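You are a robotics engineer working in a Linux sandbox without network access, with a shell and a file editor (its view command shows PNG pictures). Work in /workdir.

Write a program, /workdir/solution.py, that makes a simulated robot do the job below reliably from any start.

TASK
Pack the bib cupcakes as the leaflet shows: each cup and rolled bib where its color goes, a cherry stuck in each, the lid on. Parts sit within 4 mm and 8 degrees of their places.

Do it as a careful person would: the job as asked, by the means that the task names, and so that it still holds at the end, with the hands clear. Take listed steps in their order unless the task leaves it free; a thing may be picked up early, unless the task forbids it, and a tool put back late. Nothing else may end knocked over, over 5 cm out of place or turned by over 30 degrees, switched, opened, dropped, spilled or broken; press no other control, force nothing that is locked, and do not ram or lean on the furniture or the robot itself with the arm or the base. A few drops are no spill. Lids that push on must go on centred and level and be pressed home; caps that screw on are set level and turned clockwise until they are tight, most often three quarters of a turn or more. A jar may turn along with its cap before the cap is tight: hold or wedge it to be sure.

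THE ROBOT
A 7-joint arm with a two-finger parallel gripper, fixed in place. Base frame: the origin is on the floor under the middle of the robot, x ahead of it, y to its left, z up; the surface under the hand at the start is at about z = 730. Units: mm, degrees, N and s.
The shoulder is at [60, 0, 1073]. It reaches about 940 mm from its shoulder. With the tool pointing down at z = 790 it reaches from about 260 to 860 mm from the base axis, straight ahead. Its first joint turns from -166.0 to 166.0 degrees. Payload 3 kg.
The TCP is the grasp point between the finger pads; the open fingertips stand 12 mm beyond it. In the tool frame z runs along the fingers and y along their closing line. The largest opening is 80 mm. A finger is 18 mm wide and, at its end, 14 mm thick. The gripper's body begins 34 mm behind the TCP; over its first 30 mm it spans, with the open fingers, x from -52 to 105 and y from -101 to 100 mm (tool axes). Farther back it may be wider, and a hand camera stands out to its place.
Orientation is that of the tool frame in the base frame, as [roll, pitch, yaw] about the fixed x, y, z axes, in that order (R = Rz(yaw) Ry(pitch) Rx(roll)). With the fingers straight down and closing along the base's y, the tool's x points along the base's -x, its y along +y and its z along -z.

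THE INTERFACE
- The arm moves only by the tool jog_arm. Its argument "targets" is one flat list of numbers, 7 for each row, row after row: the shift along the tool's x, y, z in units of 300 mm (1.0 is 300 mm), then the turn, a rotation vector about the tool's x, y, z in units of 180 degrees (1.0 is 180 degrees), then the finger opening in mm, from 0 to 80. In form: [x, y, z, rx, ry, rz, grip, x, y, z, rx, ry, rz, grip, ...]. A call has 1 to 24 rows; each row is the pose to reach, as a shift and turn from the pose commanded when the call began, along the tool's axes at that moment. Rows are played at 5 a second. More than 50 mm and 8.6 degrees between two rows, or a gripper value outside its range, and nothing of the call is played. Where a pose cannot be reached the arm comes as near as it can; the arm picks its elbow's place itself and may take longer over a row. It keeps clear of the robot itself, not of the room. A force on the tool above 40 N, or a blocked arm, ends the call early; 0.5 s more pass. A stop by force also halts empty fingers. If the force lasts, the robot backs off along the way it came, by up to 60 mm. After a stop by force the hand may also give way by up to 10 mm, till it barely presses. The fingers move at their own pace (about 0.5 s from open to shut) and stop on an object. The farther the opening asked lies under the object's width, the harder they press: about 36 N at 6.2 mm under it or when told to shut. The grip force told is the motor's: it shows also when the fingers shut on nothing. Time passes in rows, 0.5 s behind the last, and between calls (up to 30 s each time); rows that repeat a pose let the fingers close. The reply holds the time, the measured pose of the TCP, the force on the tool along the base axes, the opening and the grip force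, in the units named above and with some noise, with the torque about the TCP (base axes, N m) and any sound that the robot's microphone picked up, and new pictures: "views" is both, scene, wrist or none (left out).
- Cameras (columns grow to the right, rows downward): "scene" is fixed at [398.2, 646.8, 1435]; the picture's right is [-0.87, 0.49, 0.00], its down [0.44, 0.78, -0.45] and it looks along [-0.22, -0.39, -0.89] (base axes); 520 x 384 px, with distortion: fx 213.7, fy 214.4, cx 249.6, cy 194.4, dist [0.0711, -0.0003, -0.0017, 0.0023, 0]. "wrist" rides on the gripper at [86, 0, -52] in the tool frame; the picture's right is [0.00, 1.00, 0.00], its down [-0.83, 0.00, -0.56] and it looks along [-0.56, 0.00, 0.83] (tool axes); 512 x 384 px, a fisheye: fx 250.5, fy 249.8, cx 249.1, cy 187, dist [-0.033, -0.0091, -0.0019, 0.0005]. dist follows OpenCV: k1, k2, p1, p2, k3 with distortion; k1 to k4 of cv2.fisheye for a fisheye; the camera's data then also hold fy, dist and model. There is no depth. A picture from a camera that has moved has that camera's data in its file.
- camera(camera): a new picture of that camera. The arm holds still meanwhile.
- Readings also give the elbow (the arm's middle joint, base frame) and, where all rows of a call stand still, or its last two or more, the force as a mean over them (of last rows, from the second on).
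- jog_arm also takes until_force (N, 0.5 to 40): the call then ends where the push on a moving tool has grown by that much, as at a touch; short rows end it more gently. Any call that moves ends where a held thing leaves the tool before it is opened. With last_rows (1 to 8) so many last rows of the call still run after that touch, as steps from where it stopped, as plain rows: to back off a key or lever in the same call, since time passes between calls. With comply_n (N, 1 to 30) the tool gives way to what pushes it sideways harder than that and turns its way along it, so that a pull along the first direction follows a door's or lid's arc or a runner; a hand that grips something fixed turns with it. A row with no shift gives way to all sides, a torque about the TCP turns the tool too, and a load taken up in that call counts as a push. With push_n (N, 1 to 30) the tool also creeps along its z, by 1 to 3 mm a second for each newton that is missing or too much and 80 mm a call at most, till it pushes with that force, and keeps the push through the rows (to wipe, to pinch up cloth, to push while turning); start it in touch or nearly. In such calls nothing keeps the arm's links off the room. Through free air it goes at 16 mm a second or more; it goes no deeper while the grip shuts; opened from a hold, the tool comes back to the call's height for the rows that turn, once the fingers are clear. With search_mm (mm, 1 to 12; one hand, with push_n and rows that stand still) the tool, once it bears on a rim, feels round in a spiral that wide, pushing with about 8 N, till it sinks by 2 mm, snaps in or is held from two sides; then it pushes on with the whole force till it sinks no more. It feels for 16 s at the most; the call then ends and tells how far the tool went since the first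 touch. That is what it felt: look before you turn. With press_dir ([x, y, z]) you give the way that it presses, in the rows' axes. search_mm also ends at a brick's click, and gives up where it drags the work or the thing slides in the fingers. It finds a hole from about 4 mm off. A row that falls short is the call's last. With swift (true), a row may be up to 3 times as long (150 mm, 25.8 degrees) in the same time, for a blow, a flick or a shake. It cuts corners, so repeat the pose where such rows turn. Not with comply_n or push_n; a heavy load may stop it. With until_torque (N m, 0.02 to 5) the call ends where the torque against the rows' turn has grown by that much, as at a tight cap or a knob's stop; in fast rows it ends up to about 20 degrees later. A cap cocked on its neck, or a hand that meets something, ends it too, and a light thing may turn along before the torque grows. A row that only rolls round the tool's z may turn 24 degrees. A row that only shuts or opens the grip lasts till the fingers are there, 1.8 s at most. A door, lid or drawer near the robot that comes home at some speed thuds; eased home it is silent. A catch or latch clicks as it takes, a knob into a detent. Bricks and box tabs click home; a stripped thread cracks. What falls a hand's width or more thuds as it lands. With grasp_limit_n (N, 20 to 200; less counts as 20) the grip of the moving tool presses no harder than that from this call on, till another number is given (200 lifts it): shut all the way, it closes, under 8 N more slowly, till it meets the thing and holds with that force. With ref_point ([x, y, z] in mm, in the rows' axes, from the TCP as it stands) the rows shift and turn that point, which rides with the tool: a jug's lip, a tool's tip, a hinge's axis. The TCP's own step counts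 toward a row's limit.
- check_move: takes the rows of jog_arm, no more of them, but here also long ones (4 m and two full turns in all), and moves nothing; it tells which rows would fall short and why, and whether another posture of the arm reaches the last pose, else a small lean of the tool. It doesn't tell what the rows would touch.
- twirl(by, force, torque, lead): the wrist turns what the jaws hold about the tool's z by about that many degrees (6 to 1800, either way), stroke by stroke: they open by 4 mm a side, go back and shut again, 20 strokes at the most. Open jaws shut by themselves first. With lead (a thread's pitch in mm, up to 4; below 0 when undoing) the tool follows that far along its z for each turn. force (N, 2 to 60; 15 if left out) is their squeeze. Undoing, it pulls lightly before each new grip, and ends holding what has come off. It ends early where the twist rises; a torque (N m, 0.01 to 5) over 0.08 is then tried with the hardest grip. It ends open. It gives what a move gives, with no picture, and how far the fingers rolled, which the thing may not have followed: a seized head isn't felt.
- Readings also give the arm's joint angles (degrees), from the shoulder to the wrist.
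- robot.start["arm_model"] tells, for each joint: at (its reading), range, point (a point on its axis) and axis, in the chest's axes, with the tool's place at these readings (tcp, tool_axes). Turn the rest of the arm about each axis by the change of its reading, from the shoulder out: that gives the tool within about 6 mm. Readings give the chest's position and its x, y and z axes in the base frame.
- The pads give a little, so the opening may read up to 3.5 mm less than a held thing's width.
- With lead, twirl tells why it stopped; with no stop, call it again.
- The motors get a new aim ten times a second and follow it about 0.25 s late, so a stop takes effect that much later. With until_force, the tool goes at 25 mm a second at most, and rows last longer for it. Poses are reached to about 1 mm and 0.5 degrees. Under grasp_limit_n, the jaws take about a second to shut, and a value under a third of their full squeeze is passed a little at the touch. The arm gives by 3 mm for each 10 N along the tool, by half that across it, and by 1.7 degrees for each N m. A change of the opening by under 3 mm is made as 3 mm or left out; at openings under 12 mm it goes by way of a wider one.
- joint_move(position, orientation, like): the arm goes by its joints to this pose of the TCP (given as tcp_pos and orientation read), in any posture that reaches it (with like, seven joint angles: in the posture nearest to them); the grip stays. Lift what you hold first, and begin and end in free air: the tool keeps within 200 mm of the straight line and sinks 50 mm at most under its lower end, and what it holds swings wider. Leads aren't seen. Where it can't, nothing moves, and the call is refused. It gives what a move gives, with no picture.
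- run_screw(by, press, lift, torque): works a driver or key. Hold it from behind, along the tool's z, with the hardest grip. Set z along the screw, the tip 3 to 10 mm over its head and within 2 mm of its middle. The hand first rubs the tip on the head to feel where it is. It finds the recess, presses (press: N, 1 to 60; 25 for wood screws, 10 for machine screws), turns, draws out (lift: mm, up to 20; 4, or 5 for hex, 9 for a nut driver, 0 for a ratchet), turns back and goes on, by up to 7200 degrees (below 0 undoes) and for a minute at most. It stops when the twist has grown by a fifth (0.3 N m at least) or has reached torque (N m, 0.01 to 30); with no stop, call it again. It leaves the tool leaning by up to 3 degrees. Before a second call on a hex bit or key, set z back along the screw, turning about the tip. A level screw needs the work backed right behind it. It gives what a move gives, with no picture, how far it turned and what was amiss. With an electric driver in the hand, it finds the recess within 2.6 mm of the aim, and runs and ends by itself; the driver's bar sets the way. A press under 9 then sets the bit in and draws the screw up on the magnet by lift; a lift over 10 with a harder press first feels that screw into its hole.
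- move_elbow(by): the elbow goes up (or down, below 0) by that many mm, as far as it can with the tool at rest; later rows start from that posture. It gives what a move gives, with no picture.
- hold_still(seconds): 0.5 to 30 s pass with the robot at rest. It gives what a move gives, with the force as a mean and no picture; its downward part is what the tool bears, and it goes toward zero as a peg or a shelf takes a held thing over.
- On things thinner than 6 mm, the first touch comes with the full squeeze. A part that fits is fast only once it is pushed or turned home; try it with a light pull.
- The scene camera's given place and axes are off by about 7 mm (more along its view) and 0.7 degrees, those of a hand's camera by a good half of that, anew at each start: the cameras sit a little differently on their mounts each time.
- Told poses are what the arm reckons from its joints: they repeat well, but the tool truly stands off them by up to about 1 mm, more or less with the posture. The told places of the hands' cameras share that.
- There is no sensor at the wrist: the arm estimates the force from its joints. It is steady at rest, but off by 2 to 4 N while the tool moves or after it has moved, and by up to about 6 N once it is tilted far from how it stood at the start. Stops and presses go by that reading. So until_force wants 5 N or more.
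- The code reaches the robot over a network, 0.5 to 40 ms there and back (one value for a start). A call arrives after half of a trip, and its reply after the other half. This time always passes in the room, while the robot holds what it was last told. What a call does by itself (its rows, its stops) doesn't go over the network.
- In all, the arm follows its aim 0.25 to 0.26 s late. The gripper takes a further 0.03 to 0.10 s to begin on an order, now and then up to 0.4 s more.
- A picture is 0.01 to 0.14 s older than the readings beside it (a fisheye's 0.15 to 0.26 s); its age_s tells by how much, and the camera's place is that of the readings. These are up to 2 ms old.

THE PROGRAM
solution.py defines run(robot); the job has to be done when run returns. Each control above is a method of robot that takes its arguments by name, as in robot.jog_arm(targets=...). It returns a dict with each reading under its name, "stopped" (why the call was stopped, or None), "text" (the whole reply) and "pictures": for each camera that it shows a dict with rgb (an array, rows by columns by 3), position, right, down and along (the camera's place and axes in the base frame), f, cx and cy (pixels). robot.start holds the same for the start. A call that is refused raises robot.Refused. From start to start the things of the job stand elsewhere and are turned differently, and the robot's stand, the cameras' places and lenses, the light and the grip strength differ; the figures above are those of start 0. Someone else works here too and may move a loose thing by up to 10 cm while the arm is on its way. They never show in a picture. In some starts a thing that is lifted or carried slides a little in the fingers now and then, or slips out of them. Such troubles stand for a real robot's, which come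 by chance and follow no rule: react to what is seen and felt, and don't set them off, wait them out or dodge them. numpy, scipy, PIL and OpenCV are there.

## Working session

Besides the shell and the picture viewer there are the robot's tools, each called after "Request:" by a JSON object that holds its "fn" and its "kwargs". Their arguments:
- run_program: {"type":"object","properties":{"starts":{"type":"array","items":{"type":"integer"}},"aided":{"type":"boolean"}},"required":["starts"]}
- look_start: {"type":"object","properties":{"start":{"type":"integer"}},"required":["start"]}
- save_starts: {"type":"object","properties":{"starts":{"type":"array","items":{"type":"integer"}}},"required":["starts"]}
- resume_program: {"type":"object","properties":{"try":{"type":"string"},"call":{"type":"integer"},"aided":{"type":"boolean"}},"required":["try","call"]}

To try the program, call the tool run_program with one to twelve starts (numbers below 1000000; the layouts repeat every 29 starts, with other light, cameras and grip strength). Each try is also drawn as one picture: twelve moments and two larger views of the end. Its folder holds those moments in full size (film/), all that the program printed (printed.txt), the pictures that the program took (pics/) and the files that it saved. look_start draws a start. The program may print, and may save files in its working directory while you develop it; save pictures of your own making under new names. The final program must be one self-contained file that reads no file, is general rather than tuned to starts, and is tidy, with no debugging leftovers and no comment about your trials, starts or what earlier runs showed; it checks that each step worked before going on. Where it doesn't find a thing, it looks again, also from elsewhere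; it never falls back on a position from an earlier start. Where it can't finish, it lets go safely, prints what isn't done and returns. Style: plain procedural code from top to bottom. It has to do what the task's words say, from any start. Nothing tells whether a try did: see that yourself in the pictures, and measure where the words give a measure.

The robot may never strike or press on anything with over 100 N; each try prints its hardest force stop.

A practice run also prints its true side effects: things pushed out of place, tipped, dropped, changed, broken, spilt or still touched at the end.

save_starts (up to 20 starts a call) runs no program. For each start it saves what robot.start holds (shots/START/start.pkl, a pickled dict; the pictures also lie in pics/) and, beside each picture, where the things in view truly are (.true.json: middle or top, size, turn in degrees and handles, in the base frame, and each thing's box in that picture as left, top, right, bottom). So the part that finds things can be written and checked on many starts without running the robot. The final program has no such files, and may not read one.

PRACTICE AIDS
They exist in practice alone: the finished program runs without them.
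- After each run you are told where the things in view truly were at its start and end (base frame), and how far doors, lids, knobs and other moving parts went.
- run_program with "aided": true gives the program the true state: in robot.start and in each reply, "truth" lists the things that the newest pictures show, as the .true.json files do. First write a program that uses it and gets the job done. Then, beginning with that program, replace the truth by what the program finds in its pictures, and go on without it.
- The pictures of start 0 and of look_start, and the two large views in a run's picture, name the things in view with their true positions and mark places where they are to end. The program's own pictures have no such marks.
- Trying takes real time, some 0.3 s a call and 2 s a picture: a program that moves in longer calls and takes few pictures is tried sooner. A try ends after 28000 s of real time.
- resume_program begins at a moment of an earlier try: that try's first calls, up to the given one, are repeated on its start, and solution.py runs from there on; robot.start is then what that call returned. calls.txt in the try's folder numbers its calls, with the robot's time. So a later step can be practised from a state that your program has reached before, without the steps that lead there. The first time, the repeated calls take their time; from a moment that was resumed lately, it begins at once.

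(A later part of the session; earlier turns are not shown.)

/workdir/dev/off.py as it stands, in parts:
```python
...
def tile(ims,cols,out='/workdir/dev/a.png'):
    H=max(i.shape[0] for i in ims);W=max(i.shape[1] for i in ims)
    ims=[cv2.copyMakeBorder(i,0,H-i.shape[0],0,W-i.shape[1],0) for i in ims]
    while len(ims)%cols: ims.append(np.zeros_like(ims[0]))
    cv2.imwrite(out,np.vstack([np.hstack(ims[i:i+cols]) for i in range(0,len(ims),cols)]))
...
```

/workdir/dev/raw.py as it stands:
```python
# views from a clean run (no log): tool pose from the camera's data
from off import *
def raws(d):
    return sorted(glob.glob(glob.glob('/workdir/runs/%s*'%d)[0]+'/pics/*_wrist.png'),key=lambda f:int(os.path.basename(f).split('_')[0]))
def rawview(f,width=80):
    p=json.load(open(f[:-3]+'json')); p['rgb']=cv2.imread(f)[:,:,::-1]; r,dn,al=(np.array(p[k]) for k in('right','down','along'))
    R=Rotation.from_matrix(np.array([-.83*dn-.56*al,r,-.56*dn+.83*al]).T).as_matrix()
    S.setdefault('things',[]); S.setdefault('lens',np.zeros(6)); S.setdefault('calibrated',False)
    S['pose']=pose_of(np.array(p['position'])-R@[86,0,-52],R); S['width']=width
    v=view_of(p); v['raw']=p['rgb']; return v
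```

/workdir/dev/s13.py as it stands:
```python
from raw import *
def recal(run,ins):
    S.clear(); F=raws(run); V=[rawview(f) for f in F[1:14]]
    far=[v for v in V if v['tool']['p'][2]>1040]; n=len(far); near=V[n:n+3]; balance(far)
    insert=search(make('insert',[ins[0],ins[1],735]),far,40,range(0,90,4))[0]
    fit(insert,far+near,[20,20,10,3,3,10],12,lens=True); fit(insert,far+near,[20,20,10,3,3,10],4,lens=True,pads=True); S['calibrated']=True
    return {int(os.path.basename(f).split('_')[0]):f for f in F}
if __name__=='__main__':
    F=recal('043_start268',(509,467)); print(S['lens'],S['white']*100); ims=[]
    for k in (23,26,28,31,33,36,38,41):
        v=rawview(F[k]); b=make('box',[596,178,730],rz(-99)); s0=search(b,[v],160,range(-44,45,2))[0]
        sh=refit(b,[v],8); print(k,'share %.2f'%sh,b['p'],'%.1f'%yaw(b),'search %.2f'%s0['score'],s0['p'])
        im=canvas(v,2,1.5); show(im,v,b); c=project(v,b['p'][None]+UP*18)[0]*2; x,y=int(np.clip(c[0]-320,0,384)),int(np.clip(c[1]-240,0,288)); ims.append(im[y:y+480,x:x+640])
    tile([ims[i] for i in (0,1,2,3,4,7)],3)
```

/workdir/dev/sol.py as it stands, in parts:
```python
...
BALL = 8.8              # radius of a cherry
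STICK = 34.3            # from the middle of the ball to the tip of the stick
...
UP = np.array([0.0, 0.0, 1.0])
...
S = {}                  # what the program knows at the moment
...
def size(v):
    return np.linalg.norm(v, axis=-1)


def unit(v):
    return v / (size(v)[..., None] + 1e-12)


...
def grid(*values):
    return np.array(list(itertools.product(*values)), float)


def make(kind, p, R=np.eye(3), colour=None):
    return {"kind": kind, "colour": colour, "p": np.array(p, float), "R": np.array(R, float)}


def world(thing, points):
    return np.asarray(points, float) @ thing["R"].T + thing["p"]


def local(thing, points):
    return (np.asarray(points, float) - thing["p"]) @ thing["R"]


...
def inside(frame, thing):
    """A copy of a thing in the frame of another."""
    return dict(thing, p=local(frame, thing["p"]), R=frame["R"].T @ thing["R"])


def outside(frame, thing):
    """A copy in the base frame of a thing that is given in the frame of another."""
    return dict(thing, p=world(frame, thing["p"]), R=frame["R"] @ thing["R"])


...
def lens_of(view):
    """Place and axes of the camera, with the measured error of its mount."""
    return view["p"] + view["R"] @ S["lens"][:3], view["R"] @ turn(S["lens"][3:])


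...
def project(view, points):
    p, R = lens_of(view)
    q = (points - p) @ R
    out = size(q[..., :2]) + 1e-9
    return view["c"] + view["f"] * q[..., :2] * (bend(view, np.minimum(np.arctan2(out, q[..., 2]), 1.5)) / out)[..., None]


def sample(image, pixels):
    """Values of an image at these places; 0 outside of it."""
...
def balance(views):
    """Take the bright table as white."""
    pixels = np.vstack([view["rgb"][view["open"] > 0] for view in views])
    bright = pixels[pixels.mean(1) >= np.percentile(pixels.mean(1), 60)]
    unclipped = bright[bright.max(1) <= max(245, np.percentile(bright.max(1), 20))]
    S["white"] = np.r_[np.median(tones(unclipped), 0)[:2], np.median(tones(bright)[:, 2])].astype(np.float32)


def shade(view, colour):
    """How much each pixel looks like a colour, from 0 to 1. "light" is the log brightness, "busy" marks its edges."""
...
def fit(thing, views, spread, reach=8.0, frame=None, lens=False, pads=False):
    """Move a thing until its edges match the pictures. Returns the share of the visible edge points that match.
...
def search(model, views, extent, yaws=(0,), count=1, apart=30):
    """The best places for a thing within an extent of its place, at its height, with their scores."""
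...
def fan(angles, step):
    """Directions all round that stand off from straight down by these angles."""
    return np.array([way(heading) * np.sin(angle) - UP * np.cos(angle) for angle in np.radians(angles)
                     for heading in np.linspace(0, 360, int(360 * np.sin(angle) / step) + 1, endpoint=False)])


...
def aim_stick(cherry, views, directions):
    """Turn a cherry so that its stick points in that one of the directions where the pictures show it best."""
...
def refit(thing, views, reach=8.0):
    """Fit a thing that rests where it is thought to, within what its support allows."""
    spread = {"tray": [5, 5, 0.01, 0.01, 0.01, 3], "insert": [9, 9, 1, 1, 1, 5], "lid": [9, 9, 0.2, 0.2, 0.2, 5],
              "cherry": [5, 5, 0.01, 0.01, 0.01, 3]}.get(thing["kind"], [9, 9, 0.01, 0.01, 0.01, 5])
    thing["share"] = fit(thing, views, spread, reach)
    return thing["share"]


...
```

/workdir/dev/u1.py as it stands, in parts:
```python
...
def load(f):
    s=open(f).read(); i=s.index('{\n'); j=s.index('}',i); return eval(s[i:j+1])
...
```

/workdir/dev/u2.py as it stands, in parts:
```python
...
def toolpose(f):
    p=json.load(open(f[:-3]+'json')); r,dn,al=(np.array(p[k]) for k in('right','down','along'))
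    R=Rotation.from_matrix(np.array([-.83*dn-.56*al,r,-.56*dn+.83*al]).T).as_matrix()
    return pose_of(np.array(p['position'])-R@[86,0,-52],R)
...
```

View /workdir/dev/a.png

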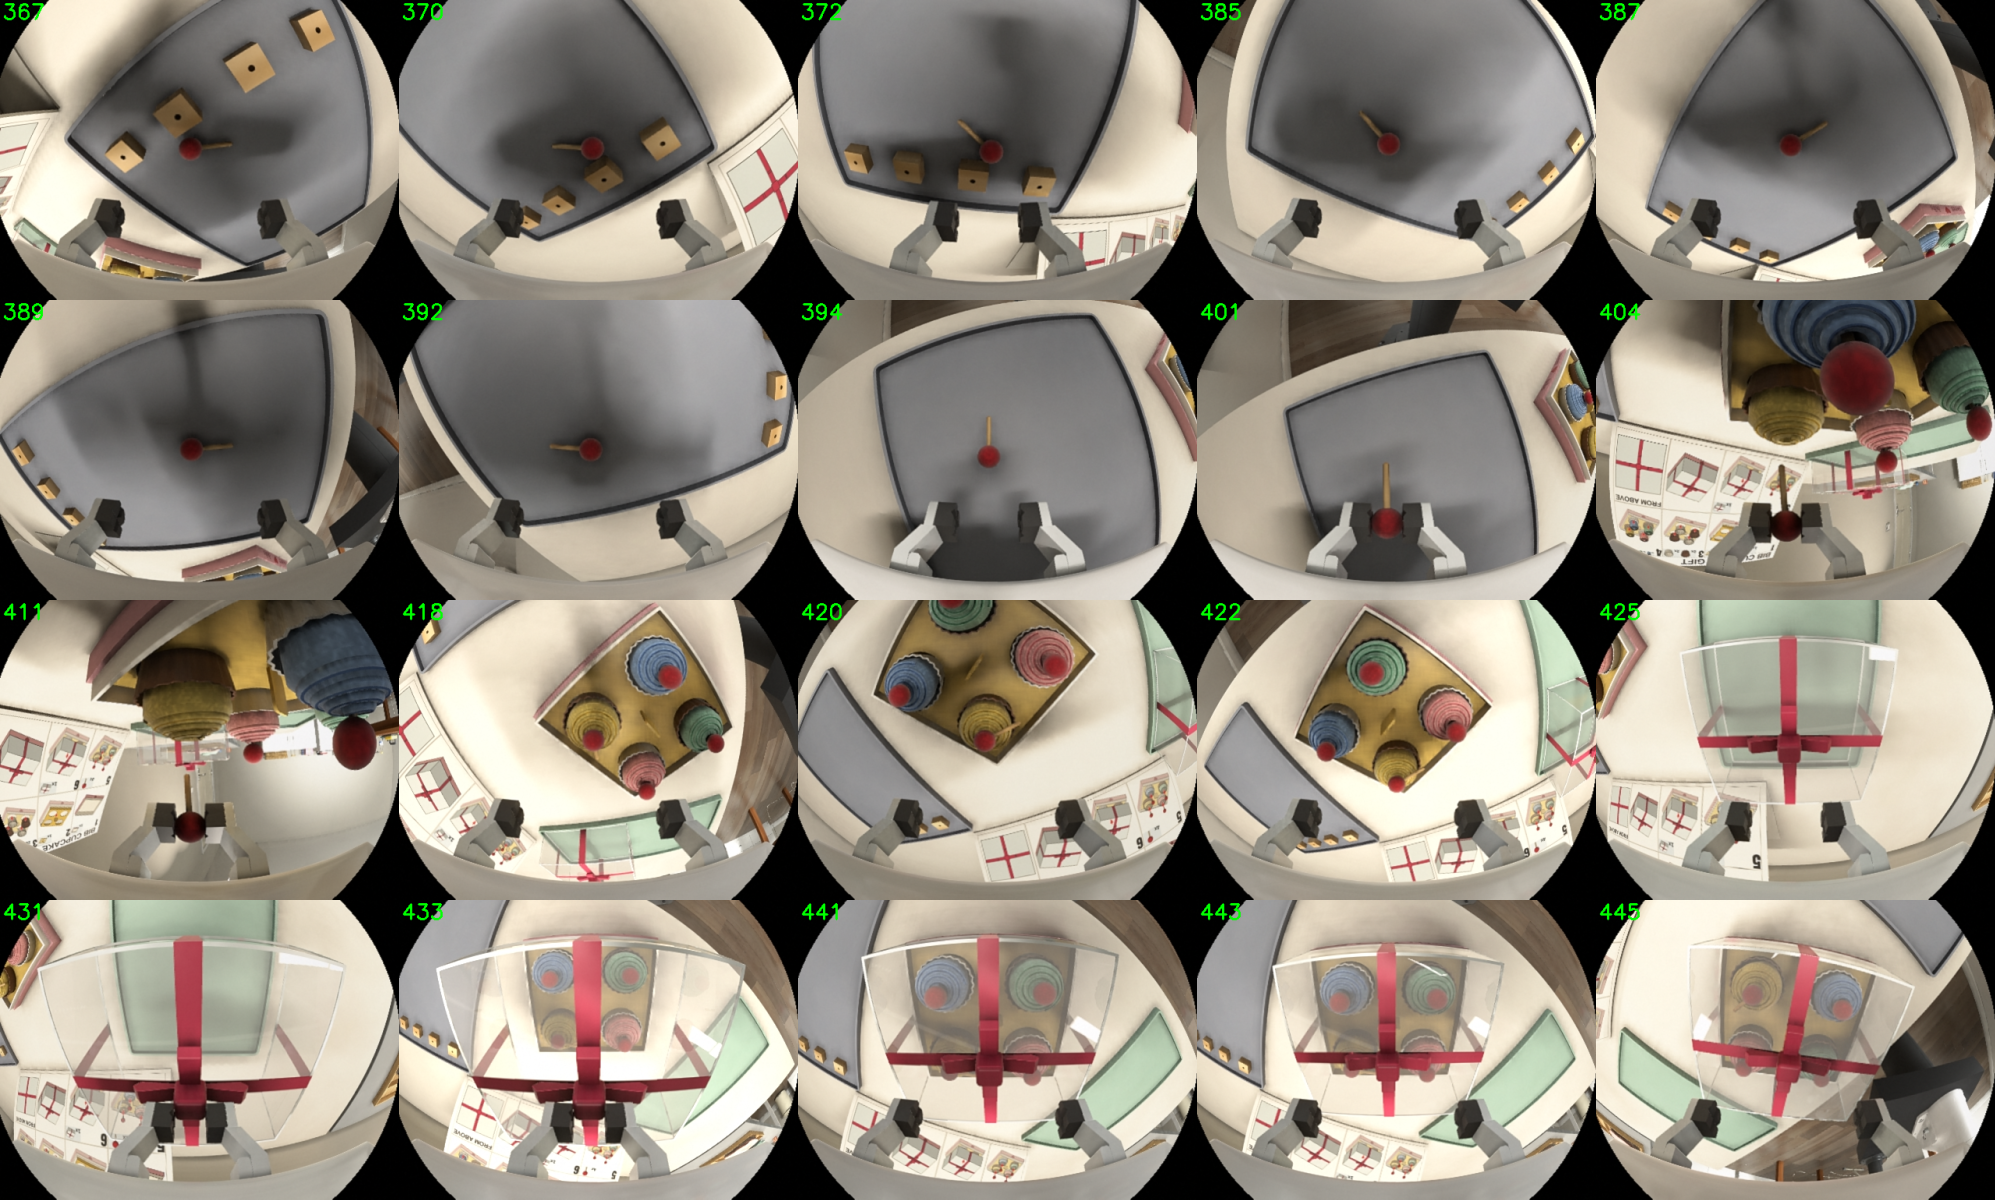

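```bash
cd /workdir; sed -n 300,464p src/d_find.py; cat dev/off.py
```

```text
            if refit(level, views) > thing["share"] - 0.1:
                thing = level
            if thing["score"] > 0.35 and thing["share"] > 0.55:
                if kind == "insert" and legs_mark(thing, views) < 0:
                    thing["R"] = thing["R"] @ rz(90)
                keep(thing)
                return thing
    raise Trouble("the %s was not found" % kind)


def sort_of(thing):
    return thing["kind"], thing["colour"]


def lose(thing):
    """Count a thing as loose, and as one that has to be looked for near its place."""
    thing["packed"], S["lost"][sort_of(thing)] = None, thing


def missing(sort):
    """How many things of a kind and colour are not packed yet."""
    return sum(task[:2] == sort for task in open_tasks())


def track_tray(views):
    """Measure the tray again near its last place. Returns whether it is there."""
    tray = search(S["tray"], views, 130, range(-30, 31, 2))[0] if views else {"score": 0}
    found = tray["score"] > 0.85 and refit(tray, views) > 0.3
    if found:
        keep(tray)
    return found


def read_tray(sort):
    """Look over the tray afresh and enter what is on it. Returns the loose things of one kind and colour."""
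    views, found = [], []
    for angle, ahead, height in (0, 0.27, 225), (70, 0.1, 215), (-45, 0.27, 260), (140, 0.2, 300):
        views += visit(overlook(S["tray"]["p"] + UP * 5, height, ahead, [angle, angle * 0.7 + 15]))
        if len(views) < (2 if sort[0] == "cherry" else 1):
            continue
        track_tray(views)
        S["things"] = [thing for thing in S["things"] if thing["kind"] not in ROUND or thing.get("packed")]
        middle, complete = S["tray"]["p"], True
        for other in [("bib", bib) for _, _, bib in PLAN] + [("cup", "brown"), ("cup", "white")]:
            found = find_loose(*other, missing(other), views, middle, 290) if missing(other) else []
            complete &= len(found) == missing(other) and all(lean(thing) < 45 for thing in found)
            S["things"] += found
        if sort[0] == "cherry":
            S["things"] += find_cherries(missing(sort), views, middle, 290)
        else:
            S["things"] += [make("cherry", place, colour="red") for place in blocks()]
        found = [thing for thing in S["things"] if sort_of(thing) == sort and not thing.get("packed")]
        if found and (complete or len(views) > 1):
            break
    return found


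def views_round(p, height, ahead=0.0):
    """Pictures of a place from two sides."""
    def picture(turns):
        return visit(sorted(overlook(p, height, ahead, turns), key=lambda pose: hides(pose, p)))

    S["opening"] = 80.0
    views = picture([np.clip(S["pose"][3] - bearing(p), -40, 130), 45, 0, 100, -50, 150])
    first = S["pose"][3] - bearing(p)
    side = 1 if first < 45 else -1
    return views + picture([first + side * angle for angle in (100, 70, -70, 45, -100, -45)])


def clashes(thing):
    """Whether a cup or bib, placed so, would reach into the table, the walls of the box or the plate of the insert."""
    points = world(thing, [way(angle) * r + UP * z for r, z in PROFILES[thing["kind"]] for angle in range(0, 360, 20)])
    off_holes = size(abs(local(S["insert"], points)[:, :2]) - 40.5) > 30
    return (distance(S["insert"], points)[off_holes] < -3).any() or distance(S["box"], points).min() < -2.5 \
        or points[:, 2].min() < TABLE - 5


def examine(thing):
    """Find a round thing's place and attitude afresh from two sides, whatever it rests on. Returns the pictures."""
    middle, kind = middle_of(thing), thing["kind"]
    views = views_round(middle, 75 if kind == "cherry" else 110)
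    if len(views) < 2:
        raise Trouble("no way to look at the %s" % name(thing))
    if kind == "cherry":
        best = max((search(dict(thing, p=middle + UP * z, R=np.eye(3)), views, 20)[0] for z in range(-12, 13, 3)),
                   key=lambda each: each["score"])
        fit(best, views, [4, 4, 4, 0.01, 0.01, 0.01], 4)
        best["mark"] = aim_stick(best, views, fan(range(36, 111, 4), 4))
        if best["mark"] < 0.6:
            best["R"] = np.eye(3)
    else:
        same = dict(thing)
        starts = [posed(thing, middle, heading, angle) for angle, step in ((0, 360), (40, 60), (81, 30), (112, 45))
                  for heading in range(0, 360, step)]
        for start, reach in itertools.product(starts, (12, 4)):
            start["share"] = fit(start, views, [8, 8, 8, 12, 12, 12], reach, make("frame", middle_of(start)))
        refit(same, views)
        for start in starts + [same]:
            start["share"] *= not clashes(start)
        best = max(starts + [same], key=lambda start: start["share"] + 0.12 * (start is same))
    if best["score"] < 0.7 if kind == "cherry" else best["share"] < 0.5:
        raise Trouble("the %s is not where it was" % name(thing))
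    thing.update(best)
    return views


def spots_near(sort, place):
    """Where two pictures of a place seem to show a round thing: on the table, on the tray or in the box."""
    views = views_round(place, 240, 0.2)
    for view, thing in itertools.product(views, S["things"]):
        if sort_of(thing) == sort:
            cover(view, shell(thing), 1)
    low, step, high = (6, 8, 72) if sort[0] == "cherry" else (-2, 12, 50)
    areas = [(place + UP * low, 240)]
    if size(S["box"]["p"] - place) < 260:
        areas += [(np.r_[S["box"]["p"][:2], TRAY_FLOOR + z], 85) for z in range(low + step, high, step)]
    spots = [spot for middle, extent in areas if views
             for spot in search(make(sort[0], middle, colour=sort[1]), views, extent, count=4)
             if spot["score"] > 0.35 and min(distance(S[key], middle_of(spot)) for key in ("box", "lid", "leaflet")) > 3]
    spots.sort(key=lambda spot: -spot["score"])
    return [spot for i, spot in enumerate(spots) if all(size(spot["p"] - other["p"]) > 35 for other in spots[:i])]


def find_near(sort, place):
    """Look for a round thing near a place. Returns None if it is not there."""
    for thing in spots_near(sort, np.r_[place[:2], TRAY_FLOOR])[:3]:
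        S["things"].append(thing)
        try:
            examine(thing)
            lose(thing)
            return thing
        except Trouble:
            forget(thing)
    return None


def find_fallen(sort, place):
    """Look for a round thing near a place, and then farther and farther from it."""
    others = [way(bearing(S["box"]["p"]) + angle) * reach + UP * place[2]
              for reach, angles in ((430, (-80, -40, 0, 40, 80)), (760, (-65, -39, -13, 13, 39, 65))) for angle in angles]
    others = [p for p in others if over_work(p) and size(p - place) > 120]
    for middle in [place] + sorted(others, key=lambda p: size(p - place)):
        thing = find_near(sort, middle)
        if thing is not None:
            return thing
    raise Trouble("no %s was found" % name(make(sort[0], place, colour=sort[1])))


def measure_stick(cherry):
    """Find which way the stick of a lying cherry points, from both of its sides."""
    planes = []
    for angles in (90, 60, 120), (-90, -60, -120), (0,), (180,):
        headings = [bearing(cherry["R"][:, 2]) + angle - bearing(cherry["p"]) for angle in angles]
        poses = [pose for pose in overlook(cherry["p"], 70, 0, headings) if not hides(pose, cherry["p"])]
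        for view in visit(poses) if len(planes) < 2 else []:
            cherry["p"] = search(dict(cherry, R=np.eye(3)), [view], 12)[0]["p"]
            refit(cherry, [view], 3)
            if aim_stick(cherry, [view], fan([78], 4)) < 0.2 or fit(cherry, [view], [5, 5, 0.01, 3, 3, 3], 2) < 0.5:
                raise Trouble("the cherry is not where it was")
            planes.append(unit(np.cross(lens_of(view)[0] - cherry["p"], cherry["R"][:, 2])))
    if len(planes) == 2 and size(np.cross(*planes)) > 0.3:
        axis = unit(np.cross(*planes))
        cherry["R"] = align(UP, axis * np.sign(axis @ cherry["R"][:, 2]))
    if 70 < lean(cherry) < 85 and abs(rested(cherry)["p"][2] - cherry["p"][2]) < 3:
        cherry.update(rested(posed(cherry, cherry["p"], bearing(cherry["R"][:, 2]), 78)))
# offline helpers: load recorded runs as views
import sys,os,glob,pickle,json,time,numpy as np,cv2
np.set_printoptions(suppress=True,precision=1,linewidth=170)
src=''.join(open(f).read() for f in sorted(glob.glob('/workdir/src/*.py'))); open('/workdir/dev/sol.py','w').write(src)
sys.path.insert(0,'/workdir/dev')
import sol; from sol import *
KIND={'cupcake box':'box','card insert':'insert','clear lid':'lid','baking cup':'cup','rolled bib':'bib','felt cherry pick':'cherry','bib tray':'tray','bib cupcake leaflet':'leaflet'}
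class Fake: pass
def open_run(d):
    L=pickle.load(open(d+'/log.pkl','rb')); R=Fake(); R.start=L[0]; begin(R)
    files=sorted(glob.glob(d+'/pics/*_wrist.png'),key=lambda f:int(os.path.basename(f).split('_')[0])); E=[]; last=None
    for e in L:
        if 'orientation' in e: last=e
        if 'wrist' in e['pictures']: e['last']=last; e['file']=files[len(E)] if len(E)<len(files) else None; E.append(e)
    return E
def get(e):
    note(e['last']); p=dict(e['pictures']['wrist']); p['rgb']=cv2.imread(e['file'])[:,:,::-1]
    v=view_of(p); v['truth']=e.get('truth',[]); v['tag']=e['tag']; v['raw']=p['rgb']; return v
def from_truth(t):
    k=KIND.get(t['name']); c=np.array(t['centre'],float); R=rz(t['yaw'])
    if k=='cherry':
        if t['tilt']<20: return make(k,c+UP*12.6,colour='red')
        R=R@turn([t['tilt'],0,0]); return make(k,np.r_[(c+R[:,2]*12.7)[:2],743.7],R,'red')
    if k: return make(k,c-UP*{'box':18,'insert':24,'lid':48,'cup':19,'bib':28,'tray':9,'leaflet':0}[k],R)
def truth(v,k=None): return [x for x in map(from_truth,v['truth']) if x and (k is None or x['kind']==k)]
def canvas(v,sc=2,gam=.8): return cv2.resize((255*(v['raw'][:,:,::-1]/255.)**gam).astype(np.uint8),None,fx=sc,fy=sc,interpolation=cv2.INTER_CUBIC)
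def dots(im,uv,col,sc=2,r=0):
    for u in uv:
        x,y=np.round((u+.5)*sc-.5).astype(int); cv2.circle(im,(int(x),int(y)),r,col,-1)
def show(im,v,t,sc=2,r=1):
    P,n,o,s=find_edges(v,t,1.2); uv=project(v,P); ok=abs(o)<np.maximum(s,.8)
    dots(im,uv[ok],(0,255,0),sc,r); dots(im,uv[~ok],(255,0,255),sc,r)
def tile(ims,cols,out='/workdir/dev/a.png'):
    H=max(i.shape[0] for i in ims);W=max(i.shape[1] for i in ims)
    ims=[cv2.copyMakeBorder(i,0,H-i.shape[0],0,W-i.shape[1],0) for i in ims]
    while len(ims)%cols: ims.append(np.zeros_like(ims[0]))
    cv2.imwrite(out,np.vstack([np.hstack(ims[i:i+cols]) for i in range(0,len(ims),cols)]))
RUNS=sorted(glob.glob('/workdir/runs/01[12]_*'))
CAL=pickle.load(open('/workdir/dev/cal.pkl','rb')) if os.path.exists('/workdir/dev/cal.pkl') else {}
def prep(d,cal=True):
    E=open_run(d)
    if cal: S['lens']=CAL[d].copy(); S['calibrated']=True
    V=[get(e) for e in E]; balance([v for v in V if v['tag']=='survey']); return V
def coloured(v,things):
    for t in things:
        if t['kind'] in('cup','bib'):
            P=world(t,grid([-10,0,10],[-10,0,10],[38 if t['kind']=='cup' else 48])); cs=('white','brown') if t['kind']=='cup' else ('blue','green','yellow','pink')
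            t['colour']=max(cs,key=lambda c:sum(sample(shade(w,c)*w['open'],project(w,P)).sum() for w in v))
    return things
```

```bash
cd /workdir/dev; python3 - <<'E'
from s13 import *
F=recal('046_start304',(121,555)); print(S['lens'])
ims=[]
for k in (401,404,411):
    im=cv2.imread(F[k])[190:320,185:305]; ims.append(cv2.resize(im,None,fx=4,fy=4,interpolation=cv2.INTER_CUBIC))
for k in (418,420,422):
    v=rawview(F[k]); c=project(v,np.array([[415,386,800.]]))[0].astype(int); im=cv2.imread(F[k])[c[1]-65:c[1]+65,c[0]-60:c[0]+60]; ims.append(cv2.resize(im,None,fx=4,fy=4,interpolation=cv2.INTER_CUBIC))
tile(ims,3)
E
```

```text
[ 3.1 -0.3 -2.6 -0.4 -0.3  0.2]
```

View /workdir/dev/a.png

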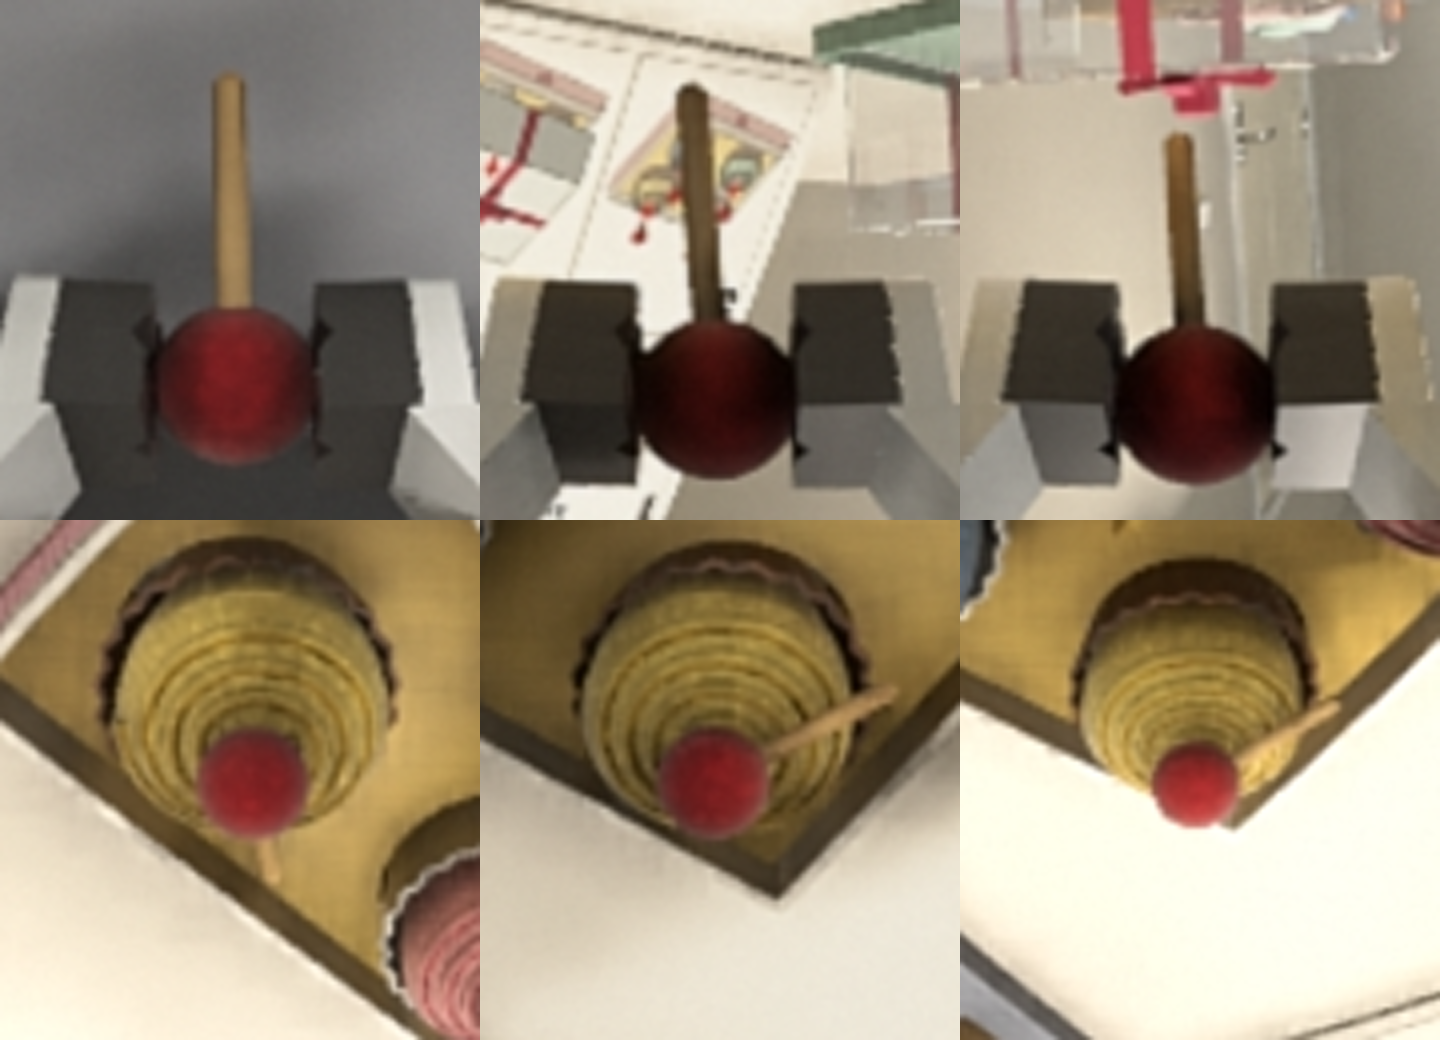

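```bash
cd /workdir/dev; cat > v1.py <<'E'
# cache per clean run: lens, white, box pose, tool poses
from s13 import *
from u2 import toolpose
from multiprocessing import Pool
def num(f): return int(os.path.basename(f).split('_')[0])
def one(d):
    run=os.path.basename(d)
    try:
        S.clear(); F=raws(run); P={num(f):(f,toolpose(f)) for f in F}
        V=[rawview(f) for f in F[1:16]]; far=[v for v in V if v['tool']['p'][2]>1040]; balance(far)
        ins=[p for f,p in P.values() if abs(p[2]-885)<4 and abs(p[4])<3]; c=np.median(ins,0)[:2]
        i=search(make('insert',[*c,735]),far,560,range(0,90,4))[0]['p']; recal(run,i)
        f=[f for f,p in P.values() if abs(p[2]-885)<4 and size(p[:2]-c)<8][-3]; v=rawview(f)
        b=search(make('box',[*c,730]),[v],12,range(0,90,2))[0]; s=refit(b,[v],8)
        return run,dict(lens=S['lens'],white=S['white'],box=b,share=s,P=P)
    except Exception as e: return run,None
if __name__=='__main__':
    C=pickle.load(open('v1.pkl','rb')) if os.path.exists('v1.pkl') else {}
    D=[d for d in sorted(glob.glob('/workdir/runs/0*')) if os.path.basename(d)[:3]>='032' and os.path.basename(d) not in C and os.path.isdir(d+'/pics')]
    with Pool(2) as p: C.update(dict(p.map(one,D)))
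    pickle.dump(C,open('v1.pkl','wb')); print(len(C),[k for k,v in C.items() if v is None or v['share']<.4])
E
time python3 v1.py 2>&1 | tail -3
cat > v2.py <<'E'
from v1 import *
C=pickle.load(open('v1.pkl','rb'))
def use(run):
    c=C[run]; S.clear(); S.update(lens=c['lens'].copy(),white=c['white'],calibrated=True,things=[]); return c
def pairs(run):
    c=C[run]; L=list(c['P'].items()); slots=world(c['box'],grid([-40.5,40.5],[-40.5,40.5],[73.7]))
    for (a,(f,p)),(b,(g,q)) in zip(L,L[1:]):
        d=size(slots[:,:2]-p[:2])
        if abs(p[2]-878)<6 and abs(q[2]-878)<6 and d.min()<9 and size(p[:2]-q[:2])<4 and abs(p[3]-q[3])>40: yield a,f,g,slots[d.argmin()]
def one(run):
    if C[run] is None: return []
    c=use(run); out=[]
    for a,f,g,slot in pairs(run):
        views=[rawview(f),rawview(g)]; b=dict(c['box']); sb=refit(b,views,6); slot=world(b,local(c['box'],slot))
        best=max((search(make('cherry',slot+UP*z,colour='red'),views,20)[0] for z in range(-12,13,3)),key=lambda e:e['score'])
        sh=fit(best,views,[4,4,4,.01,.01,.01],4)
        m=[aim_stick(dict(best),w,fan(range(36,111,4),4)) for w in (views,views[:1],views[1:])]
        out.append(dict(run=run,n=a,f=f,g=g,off=best['p']-slot,score=best['score'],share=sh,m=m,p=best['p'],box=b))
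    return out
if __name__=='__main__':
    with Pool(2) as p: R=sum(p.map(one,list(C)),[])
    pickle.dump(R,open('v2.pkl','wb')); z=np.array([r['off'][2] for r in R]); print(len(R),np.percentile(z,[1,2,5,25,50,75,95,99]))
    print(np.percentile([r['m'][0] for r in R],[50,90,97,99])*100,np.percentile([max(r['m'][1:]) for r in R],[50,90,97,99])*100)
    for r in sorted(R,key=lambda r:r['off'][2]):
        if r['off'][2]<-1.5 or r['m'][0]>.45 or max(r['m'])>.7: print(r['run'],r['n'],r['off'],'%.2f %.2f'%(r['score'],r['share']),np.round(r['m'],2).tolist())
E
time python3 v2.py
```

```text
126 ['035_start230', '038_start240', '040_start1007', '040_start1010', '042_start260']
404 [-5.35 -2.39 -1.63 -0.66 -0.04  0.45  1.1   2.59]
[32.95 47.99 54.52 62.73] [55.15 82.06 91.83 93.59]
040_start1007 324 [ 19.05 -19.02 -15.89] 0.00 0.42 [0.52, 0.87, 0.7]
039_start1004 322 [-19.58 -13.46 -12.08] 0.00 0.37 [0.45, 0.64, 0.79]
040_start1007 308 [-19.71  15.26 -11.58] 0.00 0.34 [0.38, 0.79, 0.84]
034_start228 117 [ 1.17  3.4  -9.74] 0.12 0.23 [0.26, 0.32, 0.34]
034_start228 91 [ -2.12 -13.31  -5.42] 0.09 0.19 [0.19, 0.3, 0.26]
032_start203 287 [ 2.09 -0.34 -3.16] 0.95 0.67 [0.8, 0.94, 0.73]
034_start228 330 [ 1.09  2.31 -3.02] 0.94 0.49 [0.28, 0.37, 0.4]
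046_start304 418 [-1.09 -2.99 -2.97] 0.93 0.54 [0.54, 0.65, 0.85]
044_start285 318 [-0.8  -1.82 -2.39] 0.89 0.55 [0.18, 0.24, 0.33]
034_start228 407 [ 1.58  2.26 -2.31] 0.89 0.51 [0.43, 0.36, 0.57]
034_start228 320 [ 1.31  1.96 -2.24] 0.93 0.53 [0.23, 0.39, 0.37]
043_start271 334 [ 0.02  0.26 -2.16] 0.90 0.48 [0.25, 0.24, 0.49]
043_start270 306 [ 0.78  0.77 -2.07] 0.90 0.49 [0.28, 0.35, 0.52]
046_start314 246 [-0.27  0.13 -2.06] 0.94 0.57 [0.29, 0.53, 0.46]
034_start228 462 [ 2.27  1.92 -1.96] 0.94 0.57 [0.22, 0.36, 0.44]
044_start280 305 [-1.81 -0.41 -1.83] 0.90 0.52 [0.23, 0.44, 0.27]
037_start248 340 [ 2.33  1.28 -1.79] 0.89 0.52 [0.45, 0.26, 0.83]
034_start228 291 [ 0.53 -0.27 -1.78] 0.93 0.52 [0.28, 0.38, 0.37]
042_start262 368 [ 0.46  0.22 -1.76] 0.90 0.55 [0.24, 0.35, 0.4]
044_start289 390 [ 0.3   0.73 -1.66] 0.89 0.56 [0.28, 0.5, 0.23]
037_start250 387 [-1.77  0.59 -1.64] 0.94 0.57 [0.37, 0.44, 0.46]
042_start257 318 [ 0.32  2.11 -1.54] 0.91 0.50 [0.32, 0.64, 0.33]
043_start278 245 [ 0.14 -0.99 -1.51] 0.94 0.57 [0.21, 0.33, 0.39]
037_start248 372 [-2.23  1.28 -1.44] 0.93 0.51 [0.48, 0.65, 0.45]
037_start248 286 [-0.62  0.1  -1.41] 0.93 0.57 [0.4, 0.55, 0.76]
045_start294 512 [ 0.96 -3.22 -1.07] 0.94 0.52 [0.43, 0.28, 0.73]
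044_start287 271 [ 0.29  3.1  -1.05] 0.94 0.59 [0.45, 0.64, 0.48]
037_start255 332 [ 3.44 -4.47 -1.  ] 0.90 0.52 [0.52, 0.41, 0.65]
041_start1013 677 [ 7.78 -5.58 -0.99] 0.93 0.54 [0.46, 0.59, 0.76]
045_start297 405 [ 0.32 10.38 -0.84] 0.95 0.53 [0.51, 0.44, 0.82]
034_start230 250 [ 2.31 -0.42 -0.78] 0.94 0.57 [0.48, 0.62, 0.72]
042_start267 346 [-1.7   0.44 -0.75] 0.95 0.57 [0.52, 0.9, 0.3]
044_start291 248 [-1.83  0.25 -0.69] 0.94 0.58 [0.45, 0.67, 0.44]
037_start252 303 [ 0.04  0.73 -0.66] 0.90 0.48 [0.39, 0.48, 0.76]
032_start206 351 [-0.26  0.39 -0.6 ] 0.95 0.57 [0.43, 0.59, 0.8]
036_start243 395 [ 0.78  1.44 -0.58] 0.94 0.56 [0.53, 0.8, 0.35]
042_start267 313 [ 0.73 -2.79 -0.57] 0.89 0.53 [0.48, 0.28, 0.82]
044_start285 262 [-1.5   2.26 -0.56] 0.94 0.58 [0.38, 0.54, 0.75]
046_start308 280 [ 0.67 -1.86 -0.54] 0.95 0.58 [0.39, 0.5, 0.75]
036_start243 301 [ 0.59 -0.74 -0.49] 0.90 0.50 [0.36, 0.51, 0.73]
046_start306 248 [-0.44 -2.83 -0.4 ] 0.94 0.58 [0.46, 0.69, 0.35]
046_start314 275 [-0.28  0.42 -0.4 ] 0.94 0.56 [0.41, 0.47, 0.78]
037_start251 341 [-0.2  -3.52 -0.35] 0.94 0.52 [0.44, 0.33, 0.71]
037_start246 413 [ 0.79 -0.85 -0.35] 0.95 0.57 [0.55, 0.83, 0.33]
045_start292 324 [-2.    1.72 -0.31] 0.95 0.57 [0.35, 0.71, 0.58]
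041_start1012 402 [-0.36  0.31 -0.3 ] 0.95 0.57 [0.46, 0.55, 0.87]
044_start289 308 [ 1.57 -0.07 -0.27] 0.95 0.58 [0.5, 0.89, 0.39]
043_start278 277 [ 1.06 -2.06 -0.25] 0.94 0.50 [0.39, 0.74, 0.52]
045_start300 417 [-0.16  2.41 -0.23] 0.95 0.53 [0.41, 0.83, 0.36]
045_start294 444 [ 0.94 -0.29 -0.22] 0.90 0.48 [0.32, 0.46, 0.79]
042_start264 357 [-2.04  0.67 -0.22] 0.95 0.55 [0.47, 0.63, 0.68]
036_start240 277 [ 0.36 -1.2  -0.18] 0.94 0.57 [0.48, 0.5, 0.54]
043_start275 302 [-1.19 -0.94 -0.18] 0.94 0.59 [0.45, 0.26, 0.8]
045_start303 307 [-1.08  0.58 -0.14] 0.89 0.53 [0.42, 0.73, 0.57]
033_start217 315 [ 0.09 -1.43 -0.14] 0.94 0.57 [0.43, 0.33, 0.9]
032_start206 239 [-1.92 -0.5  -0.12] 0.95 0.54 [0.53, 0.34, 0.79]
043_start274 363 [-0.98  1.94 -0.09] 0.94 0.58 [0.51, 0.31, 0.92]
044_start290 247 [ 0.76 -2.21 -0.08] 0.94 0.58 [0.56, 0.41, 0.82]
037_start246 308 [ 1.48  1.65 -0.05] 0.95 0.58 [0.45, 0.32, 0.73]
040_start1007 375 [ 1.6   0.46 -0.05] 0.94 0.59 [0.53, 0.38, 0.8]
042_start256 300 [ 2.15 -0.9  -0.04] 0.90 0.47 [0.48, 0.25, 0.79]
032_start176 367 [ 0.29 -1.13 -0.04] 0.94 0.58 [0.38, 0.75, 0.44]
036_start242 419 [-1.98  1.44 -0.01] 0.94 0.55 [0.53, 0.69, 0.42]
040_start1004 373 [ 0.96 -0.75  0.01] 0.94 0.58 [0.63, 0.47, 0.95]
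045_start303 361 [ 1.14 -3.17  0.03] 0.94 0.59 [0.46, 0.32, 0.89]
034_start221 270 [ 0.75 -1.12  0.05] 0.94 0.59 [0.43, 0.69, 0.76]
044_start280 336 [ 1.01 -1.86  0.05] 0.93 0.52 [0.46, 0.27, 0.7]
044_start287 330 [-0.96  0.01  0.07] 0.94 0.55 [0.42, 0.69, 0.81]
042_start266 285 [ 1.02 -1.78  0.07] 0.93 0.59 [0.48, 0.27, 0.82]
036_start236 438 [0.64 1.79 0.08] 0.95 0.57 [0.49, 0.4, 0.74]
034_start220 360 [-1.02  1.49  0.11] 0.94 0.56 [0.46, 0.37, 0.67]
043_start270 248 [-1.1  -1.5   0.15] 0.92 0.62 [0.39, 0.2, 0.7]
034_start226 291 [-0.24 -2.26  0.18] 0.95 0.58 [0.47, 0.58, 0.51]
042_start259 326 [-1.43 -0.9   0.2 ] 0.93 0.58 [0.48, 0.79, 0.31]
034_start229 334 [0.46 2.48 0.27] 0.94 0.57 [0.48, 0.45, 0.9]
044_start290 341 [ 1.67 -0.33  0.28] 0.95 0.53 [0.5, 0.51, 0.69]
040_start1002 512 [0.15 2.21 0.3 ] 0.90 0.54 [0.44, 0.35, 0.84]
046_start306 280 [-1.41  0.19  0.3 ] 0.95 0.57 [0.49, 0.97, 0.74]
042_start258 332 [ 2.42 -0.03  0.31] 0.94 0.55 [0.45, 0.76, 0.36]
036_start232 341 [-2.25  0.86  0.31] 0.94 0.54 [0.42, 0.72, 0.81]
046_start308 252 [-0.22 -2.59  0.31] 0.95 0.57 [0.39, 0.28, 0.74]
033_start219 335 [0.18 0.12 0.33] 0.90 0.52 [0.46, 0.36, 0.93]
034_start230 282 [-2.03 -1.12  0.33] 0.94 0.57 [0.43, 0.72, 0.3]
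037_start247 348 [-2.18 -2.07  0.33] 0.95 0.57 [0.48, 0.74, 0.54]
036_start232 248 [ 0.43 -2.82  0.33] 0.94 0.58 [0.5, 0.43, 0.88]
043_start277 301 [-2.68  0.92  0.34] 0.94 0.57 [0.46, 0.93, 0.64]
040_start1002 440 [-2.49  0.4   0.34] 0.94 0.59 [0.43, 0.84, 0.47]
036_start232 275 [ 0.54 -1.15  0.35] 0.94 0.59 [0.46, 0.92, 0.89]
045_start294 376 [-2.87  3.12  0.35] 0.94 0.54 [0.46, 0.83, 0.32]
045_start296 333 [-0.11  1.08  0.38] 0.94 0.58 [0.5, 0.67, 0.43]
037_start244 311 [-0.2  -0.58  0.39] 0.94 0.58 [0.43, 0.39, 0.79]
045_start295 282 [-2.82 -1.1   0.41] 0.93 0.57 [0.46, 0.37, 0.71]
039_start1004 441 [ 2.04 -1.87  0.44] 0.95 0.59 [0.67, 0.47, 0.96]
043_start277 269 [0.62 1.89 0.45] 0.95 0.59 [0.52, 0.85, 0.28]
046_start304 305 [1.76 0.09 0.45] 0.95 0.59 [0.5, 0.33, 0.93]
042_start263 314 [-0.09  0.92  0.47] 0.95 0.58 [0.38, 0.74, 0.53]
034_start227 305 [ 0.47 -0.56  0.48] 0.89 0.57 [0.41, 0.32, 0.75]
040_start1007 442 [-0.89  1.63  0.48] 0.94 0.57 [0.35, 0.7, 0.58]
042_start266 423 [-0.1   1.34  0.49] 0.95 0.57 [0.42, 0.74, 0.47]
046_start315 301 [-1.56 -1.24  0.52] 0.94 0.60 [0.38, 0.39, 0.76]
032_start182 276 [-0.82 -0.33  0.52] 0.94 0.55 [0.46, 0.39, 0.68]
043_start275 355 [-2.31 -0.06  0.53] 0.87 0.52 [0.4, 0.71, 0.82]
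042_start261 247 [-0.54 -2.89  0.55] 0.94 0.60 [0.48, 0.36, 0.71]
045_start292 393 [-0.94  0.39  0.57] 0.90 0.57 [0.42, 0.3, 0.74]
046_start315 335 [-0.45 -0.64  0.61] 0.91 0.52 [0.47, 0.77, 0.34]
037_start246 361 [ 0.86 -0.41  0.61] 0.87 0.53 [0.44, 0.81, 0.78]
034_start227 276 [ 0.07 -0.51  0.61] 0.95 0.57 [0.5, 0.82, 0.34]
040_start1004 429 [ 2.26 -0.33  0.62] 0.95 0.59 [0.45, 0.73, 0.45]
034_start221 242 [-0.66 -2.28  0.63] 0.95 0.60 [0.58, 0.4, 0.92]
042_start261 341 [-2.38  0.47  0.64] 0.94 0.56 [0.47, 0.81, 0.48]
034_start227 247 [-0.95 -1.59  0.64] 0.94 0.57 [0.42, 0.79, 0.49]
036_start241 239 [ 0.3  -1.44  0.74] 0.94 0.58 [0.52, 0.23, 0.93]
033_start216 244 [0.1  3.63 0.76] 0.95 0.59 [0.43, 0.45, 0.89]
033_start219 281 [-1.26  1.    0.78] 0.95 0.58 [0.45, 0.9, 0.49]
042_start256 243 [ 0.31 -0.84  0.86] 0.93 0.59 [0.42, 0.59, 0.77]
043_start277 354 [-1.52 -0.55  0.87] 0.89 0.52 [0.47, 0.3, 0.8]
032_start180 375 [-2.13  0.92  0.89] 0.87 0.52 [0.48, 0.33, 0.93]
040_start1004 382 [ 0.67 -0.61  0.89] 0.93 0.60 [0.5, 0.41, 0.79]
040_start1009 316 [2.64 1.59 0.92] 0.94 0.59 [0.49, 0.68, 0.78]
043_start275 410 [-1.75  0.59  0.94] 0.94 0.48 [0.43, 0.79, 0.64]
042_start261 275 [-0.55 -0.38  0.95] 0.95 0.58 [0.43, 0.47, 0.82]
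039_start1001 384 [ 0.41 -0.37  0.97] 0.94 0.52 [0.43, 0.71, 0.39]
045_start296 302 [ 0.15 -0.84  0.98] 0.89 0.52 [0.4, 0.23, 0.8]
032_start184 289 [-0.87  3.13  1.01] 0.94 0.59 [0.39, 0.59, 0.77]
045_start299 255 [ 1.2  -1.52  1.02] 0.93 0.60 [0.58, 0.27, 1.03]
046_start305 345 [-1.24  1.26  1.06] 0.94 0.54 [0.58, 0.55, 0.84]
037_start244 396 [ 0.28 -1.05  1.06] 0.89 0.55 [0.43, 0.59, 0.73]
045_start295 417 [ 2.05 -1.98  1.07] 0.95 0.55 [0.45, 0.67, 0.78]
034_start221 353 [-1.45  1.08  1.15] 0.95 0.59 [0.55, 0.85, 0.75]
046_start306 333 [-2.21 -0.51  1.17] 0.89 0.53 [0.46, 0.25, 0.72]
044_start283 257 [ 3.69 -9.67  1.3 ] 0.93 0.58 [0.47, 0.35, 0.65]
046_start304 358 [1.07 0.23 1.32] 0.89 0.51 [0.58, 0.83, 0.85]
046_start305 278 [-0.06 -1.49  1.53] 0.94 0.58 [0.46, 0.66, 0.33]
043_start273 303 [-1.24  2.85  1.56] 0.87 0.52 [0.39, 0.81, 0.52]
040_start1007 288 [19.93 13.67  2.62] 0.00 0.30 [0.74, 0.82, 0.8]
039_start1004 174 [20.   19.86  2.99] 0.00 0.27 [0.7, 0.92, 0.9]
040_start1009 288 [17.62 21.09  3.17] 0.01 0.40 [0.63, 0.73, 0.94]
041_start1012 164 [-12.55  19.63   9.59] 0.00 0.25 [0.39, 0.66, 0.79]
real	1m57.385s
user	3m37.721s
sys	0m4.291s

real	1m22.322s
user	2m37.593s
sys	0m1.261s
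```

```bash
cd /workdir/dev
cat > v3.py <<'E'
from v2 import *
R=[r for r in pickle.load(open('v2.pkl','rb')) if r['score']>.7 and size(r['off'][:2])<6]
BAD={('032_start203',287),('046_start304',418)}
def stick(cherry,views,directions):
    run=np.r_[12:34,36:42]; points=cherry['p']+run[:,None,None]*directions; out=[]
    for view in views:
        eye=lens_of(view)[0]; side=4.5*unit(np.cross(directions,eye-cherry['p']))
        on,left,right=(sample(shade(view,'wood'),project(view,points+s*side)) for s in (0,1,-1))
        seen=sample(view['open'],project(view,points))*(size(np.cross(cherry['p']-points,unit(eye-points)))>BALL+1)
        c=(on-np.maximum(left,right))*seen; k=run<STICK
        out.append((c[k].sum(0),seen[k].sum(0),(c[~k]).sum(0)/6))
    return np.array(out)
def one(r):
    use(r['run']); views=[rawview(r['f']),rawview(r['g'])]; box=r['box']; z=[]; sh=[]
    for v in views:
        b=dict(box); sh.append(refit(b,[v],3)); 
        cam=outside(box,inside(b,make('cam',v['p'],v['R']))); v['p'],v['R']=cam['p'],cam['R']
    best=make('cherry',r['p'],colour='red'); fit(best,views,[4,4,4,.01,.01,.01],4)
    D=fan(range(36,111,4),4); o=stick(best,views,D)
    return dict(r,z2=best['p'][2]-803.7,sh=sh,o=o.astype(np.float16),bad=(r['run'],r['n']) in BAD)
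if __name__=='__main__':
    with Pool(2) as p: Q=p.map(one,R)
    pickle.dump(Q,open('v3.pkl','wb'))
E
python3 v3.py; cat > v4.py <<'E'
import pickle,numpy as np
np.set_printoptions(precision=2,suppress=True,linewidth=170)
Q=pickle.load(open('v3.pkl','rb')); G=[q for q in Q if not q['bad'] and q['run']!='034_start228']; B=[q for q in Q if q['bad']]
def rep(nm,fn):
    a=np.array([fn(q) for q in G]); print('%-10s'%nm,'sd %.2f'%a.std(),np.percentile(a,[0,.5,2,50,98,99.5,100]),'bad',np.array([fn(q) for q in B]))
print(len(G)); rep('z',lambda q:q['off'][2]); rep('z2',lambda q:q['z2']); rep('old',lambda q:q['m'][0])
def f1(q): o=q['o'].astype(float); return (o[:,0].sum(0)/(o[:,1].sum(0)+6)).max()
def f2(q): o=q['o'].astype(float); return ((o[:,0].sum(0)/(o[:,1].sum(0)+6))-.5*np.maximum(o[:,2],0).mean(0)).max()
def f3(q): o=q['o'].astype(float); return ((o[:,0]+1)/(o[:,1]+3)).min(0).max()
rep('f1',f1); rep('f2',f2); rep('f3',f3)
for q in sorted(G,key=lambda q:q['z2'])[:5]: print(q['run'],q['n'],'%.2f %.2f'%(q['z2'],q['off'][2]),np.array(q['sh']),'%.2f'%f2(q))
for q in sorted(G,key=lambda q:-f2(q))[:6]: print(q['run'],q['n'],'%.2f'%q['z2'],'%.2f %.2f'%(f2(q),f3(q)))
E
python3 v4.py
```

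```text
371
z          sd 0.75 [-2.39 -2.09 -1.65 -0.01  1.21  1.53  3.01] bad [-3.16 -2.97]
z2         sd 0.73 [-4.11 -2.24 -1.7  -0.17  1.09  1.47  2.58] bad [-3.28 -3.84]
old        sd 0.10 [0.15 0.17 0.19 0.33 0.55 0.59 0.67] bad [0.8  0.54]
f1         sd 0.08 [0.03 0.05 0.06 0.16 0.34 0.38 0.43] bad [0.75 0.66]
f2         sd 0.07 [0.03 0.04 0.06 0.16 0.33 0.34 0.4 ] bad [0.65 0.59]
f3         sd 0.06 [0.07 0.07 0.07 0.11 0.26 0.36 0.43] bad [0.72 0.43]
037_start248 340 -4.11 -1.79 [0.53 0.49] 0.28
044_start285 318 -2.57 -2.39 [0.66 0.78] 0.10
046_start313 251 -2.19 -1.41 [0.9  0.79] 0.13
036_start236 370 -2.04 -1.08 [0.78 0.84] 0.15
043_start271 334 -1.93 -2.16 [0.66 0.82] 0.07
034_start221 353 0.67 0.40 0.43
045_start299 255 0.93 0.36 0.11
042_start267 346 -1.53 0.34 0.09
033_start219 281 0.63 0.33 0.20
046_start306 280 -0.04 0.33 0.26
046_start304 358 0.29 0.33 0.19
```

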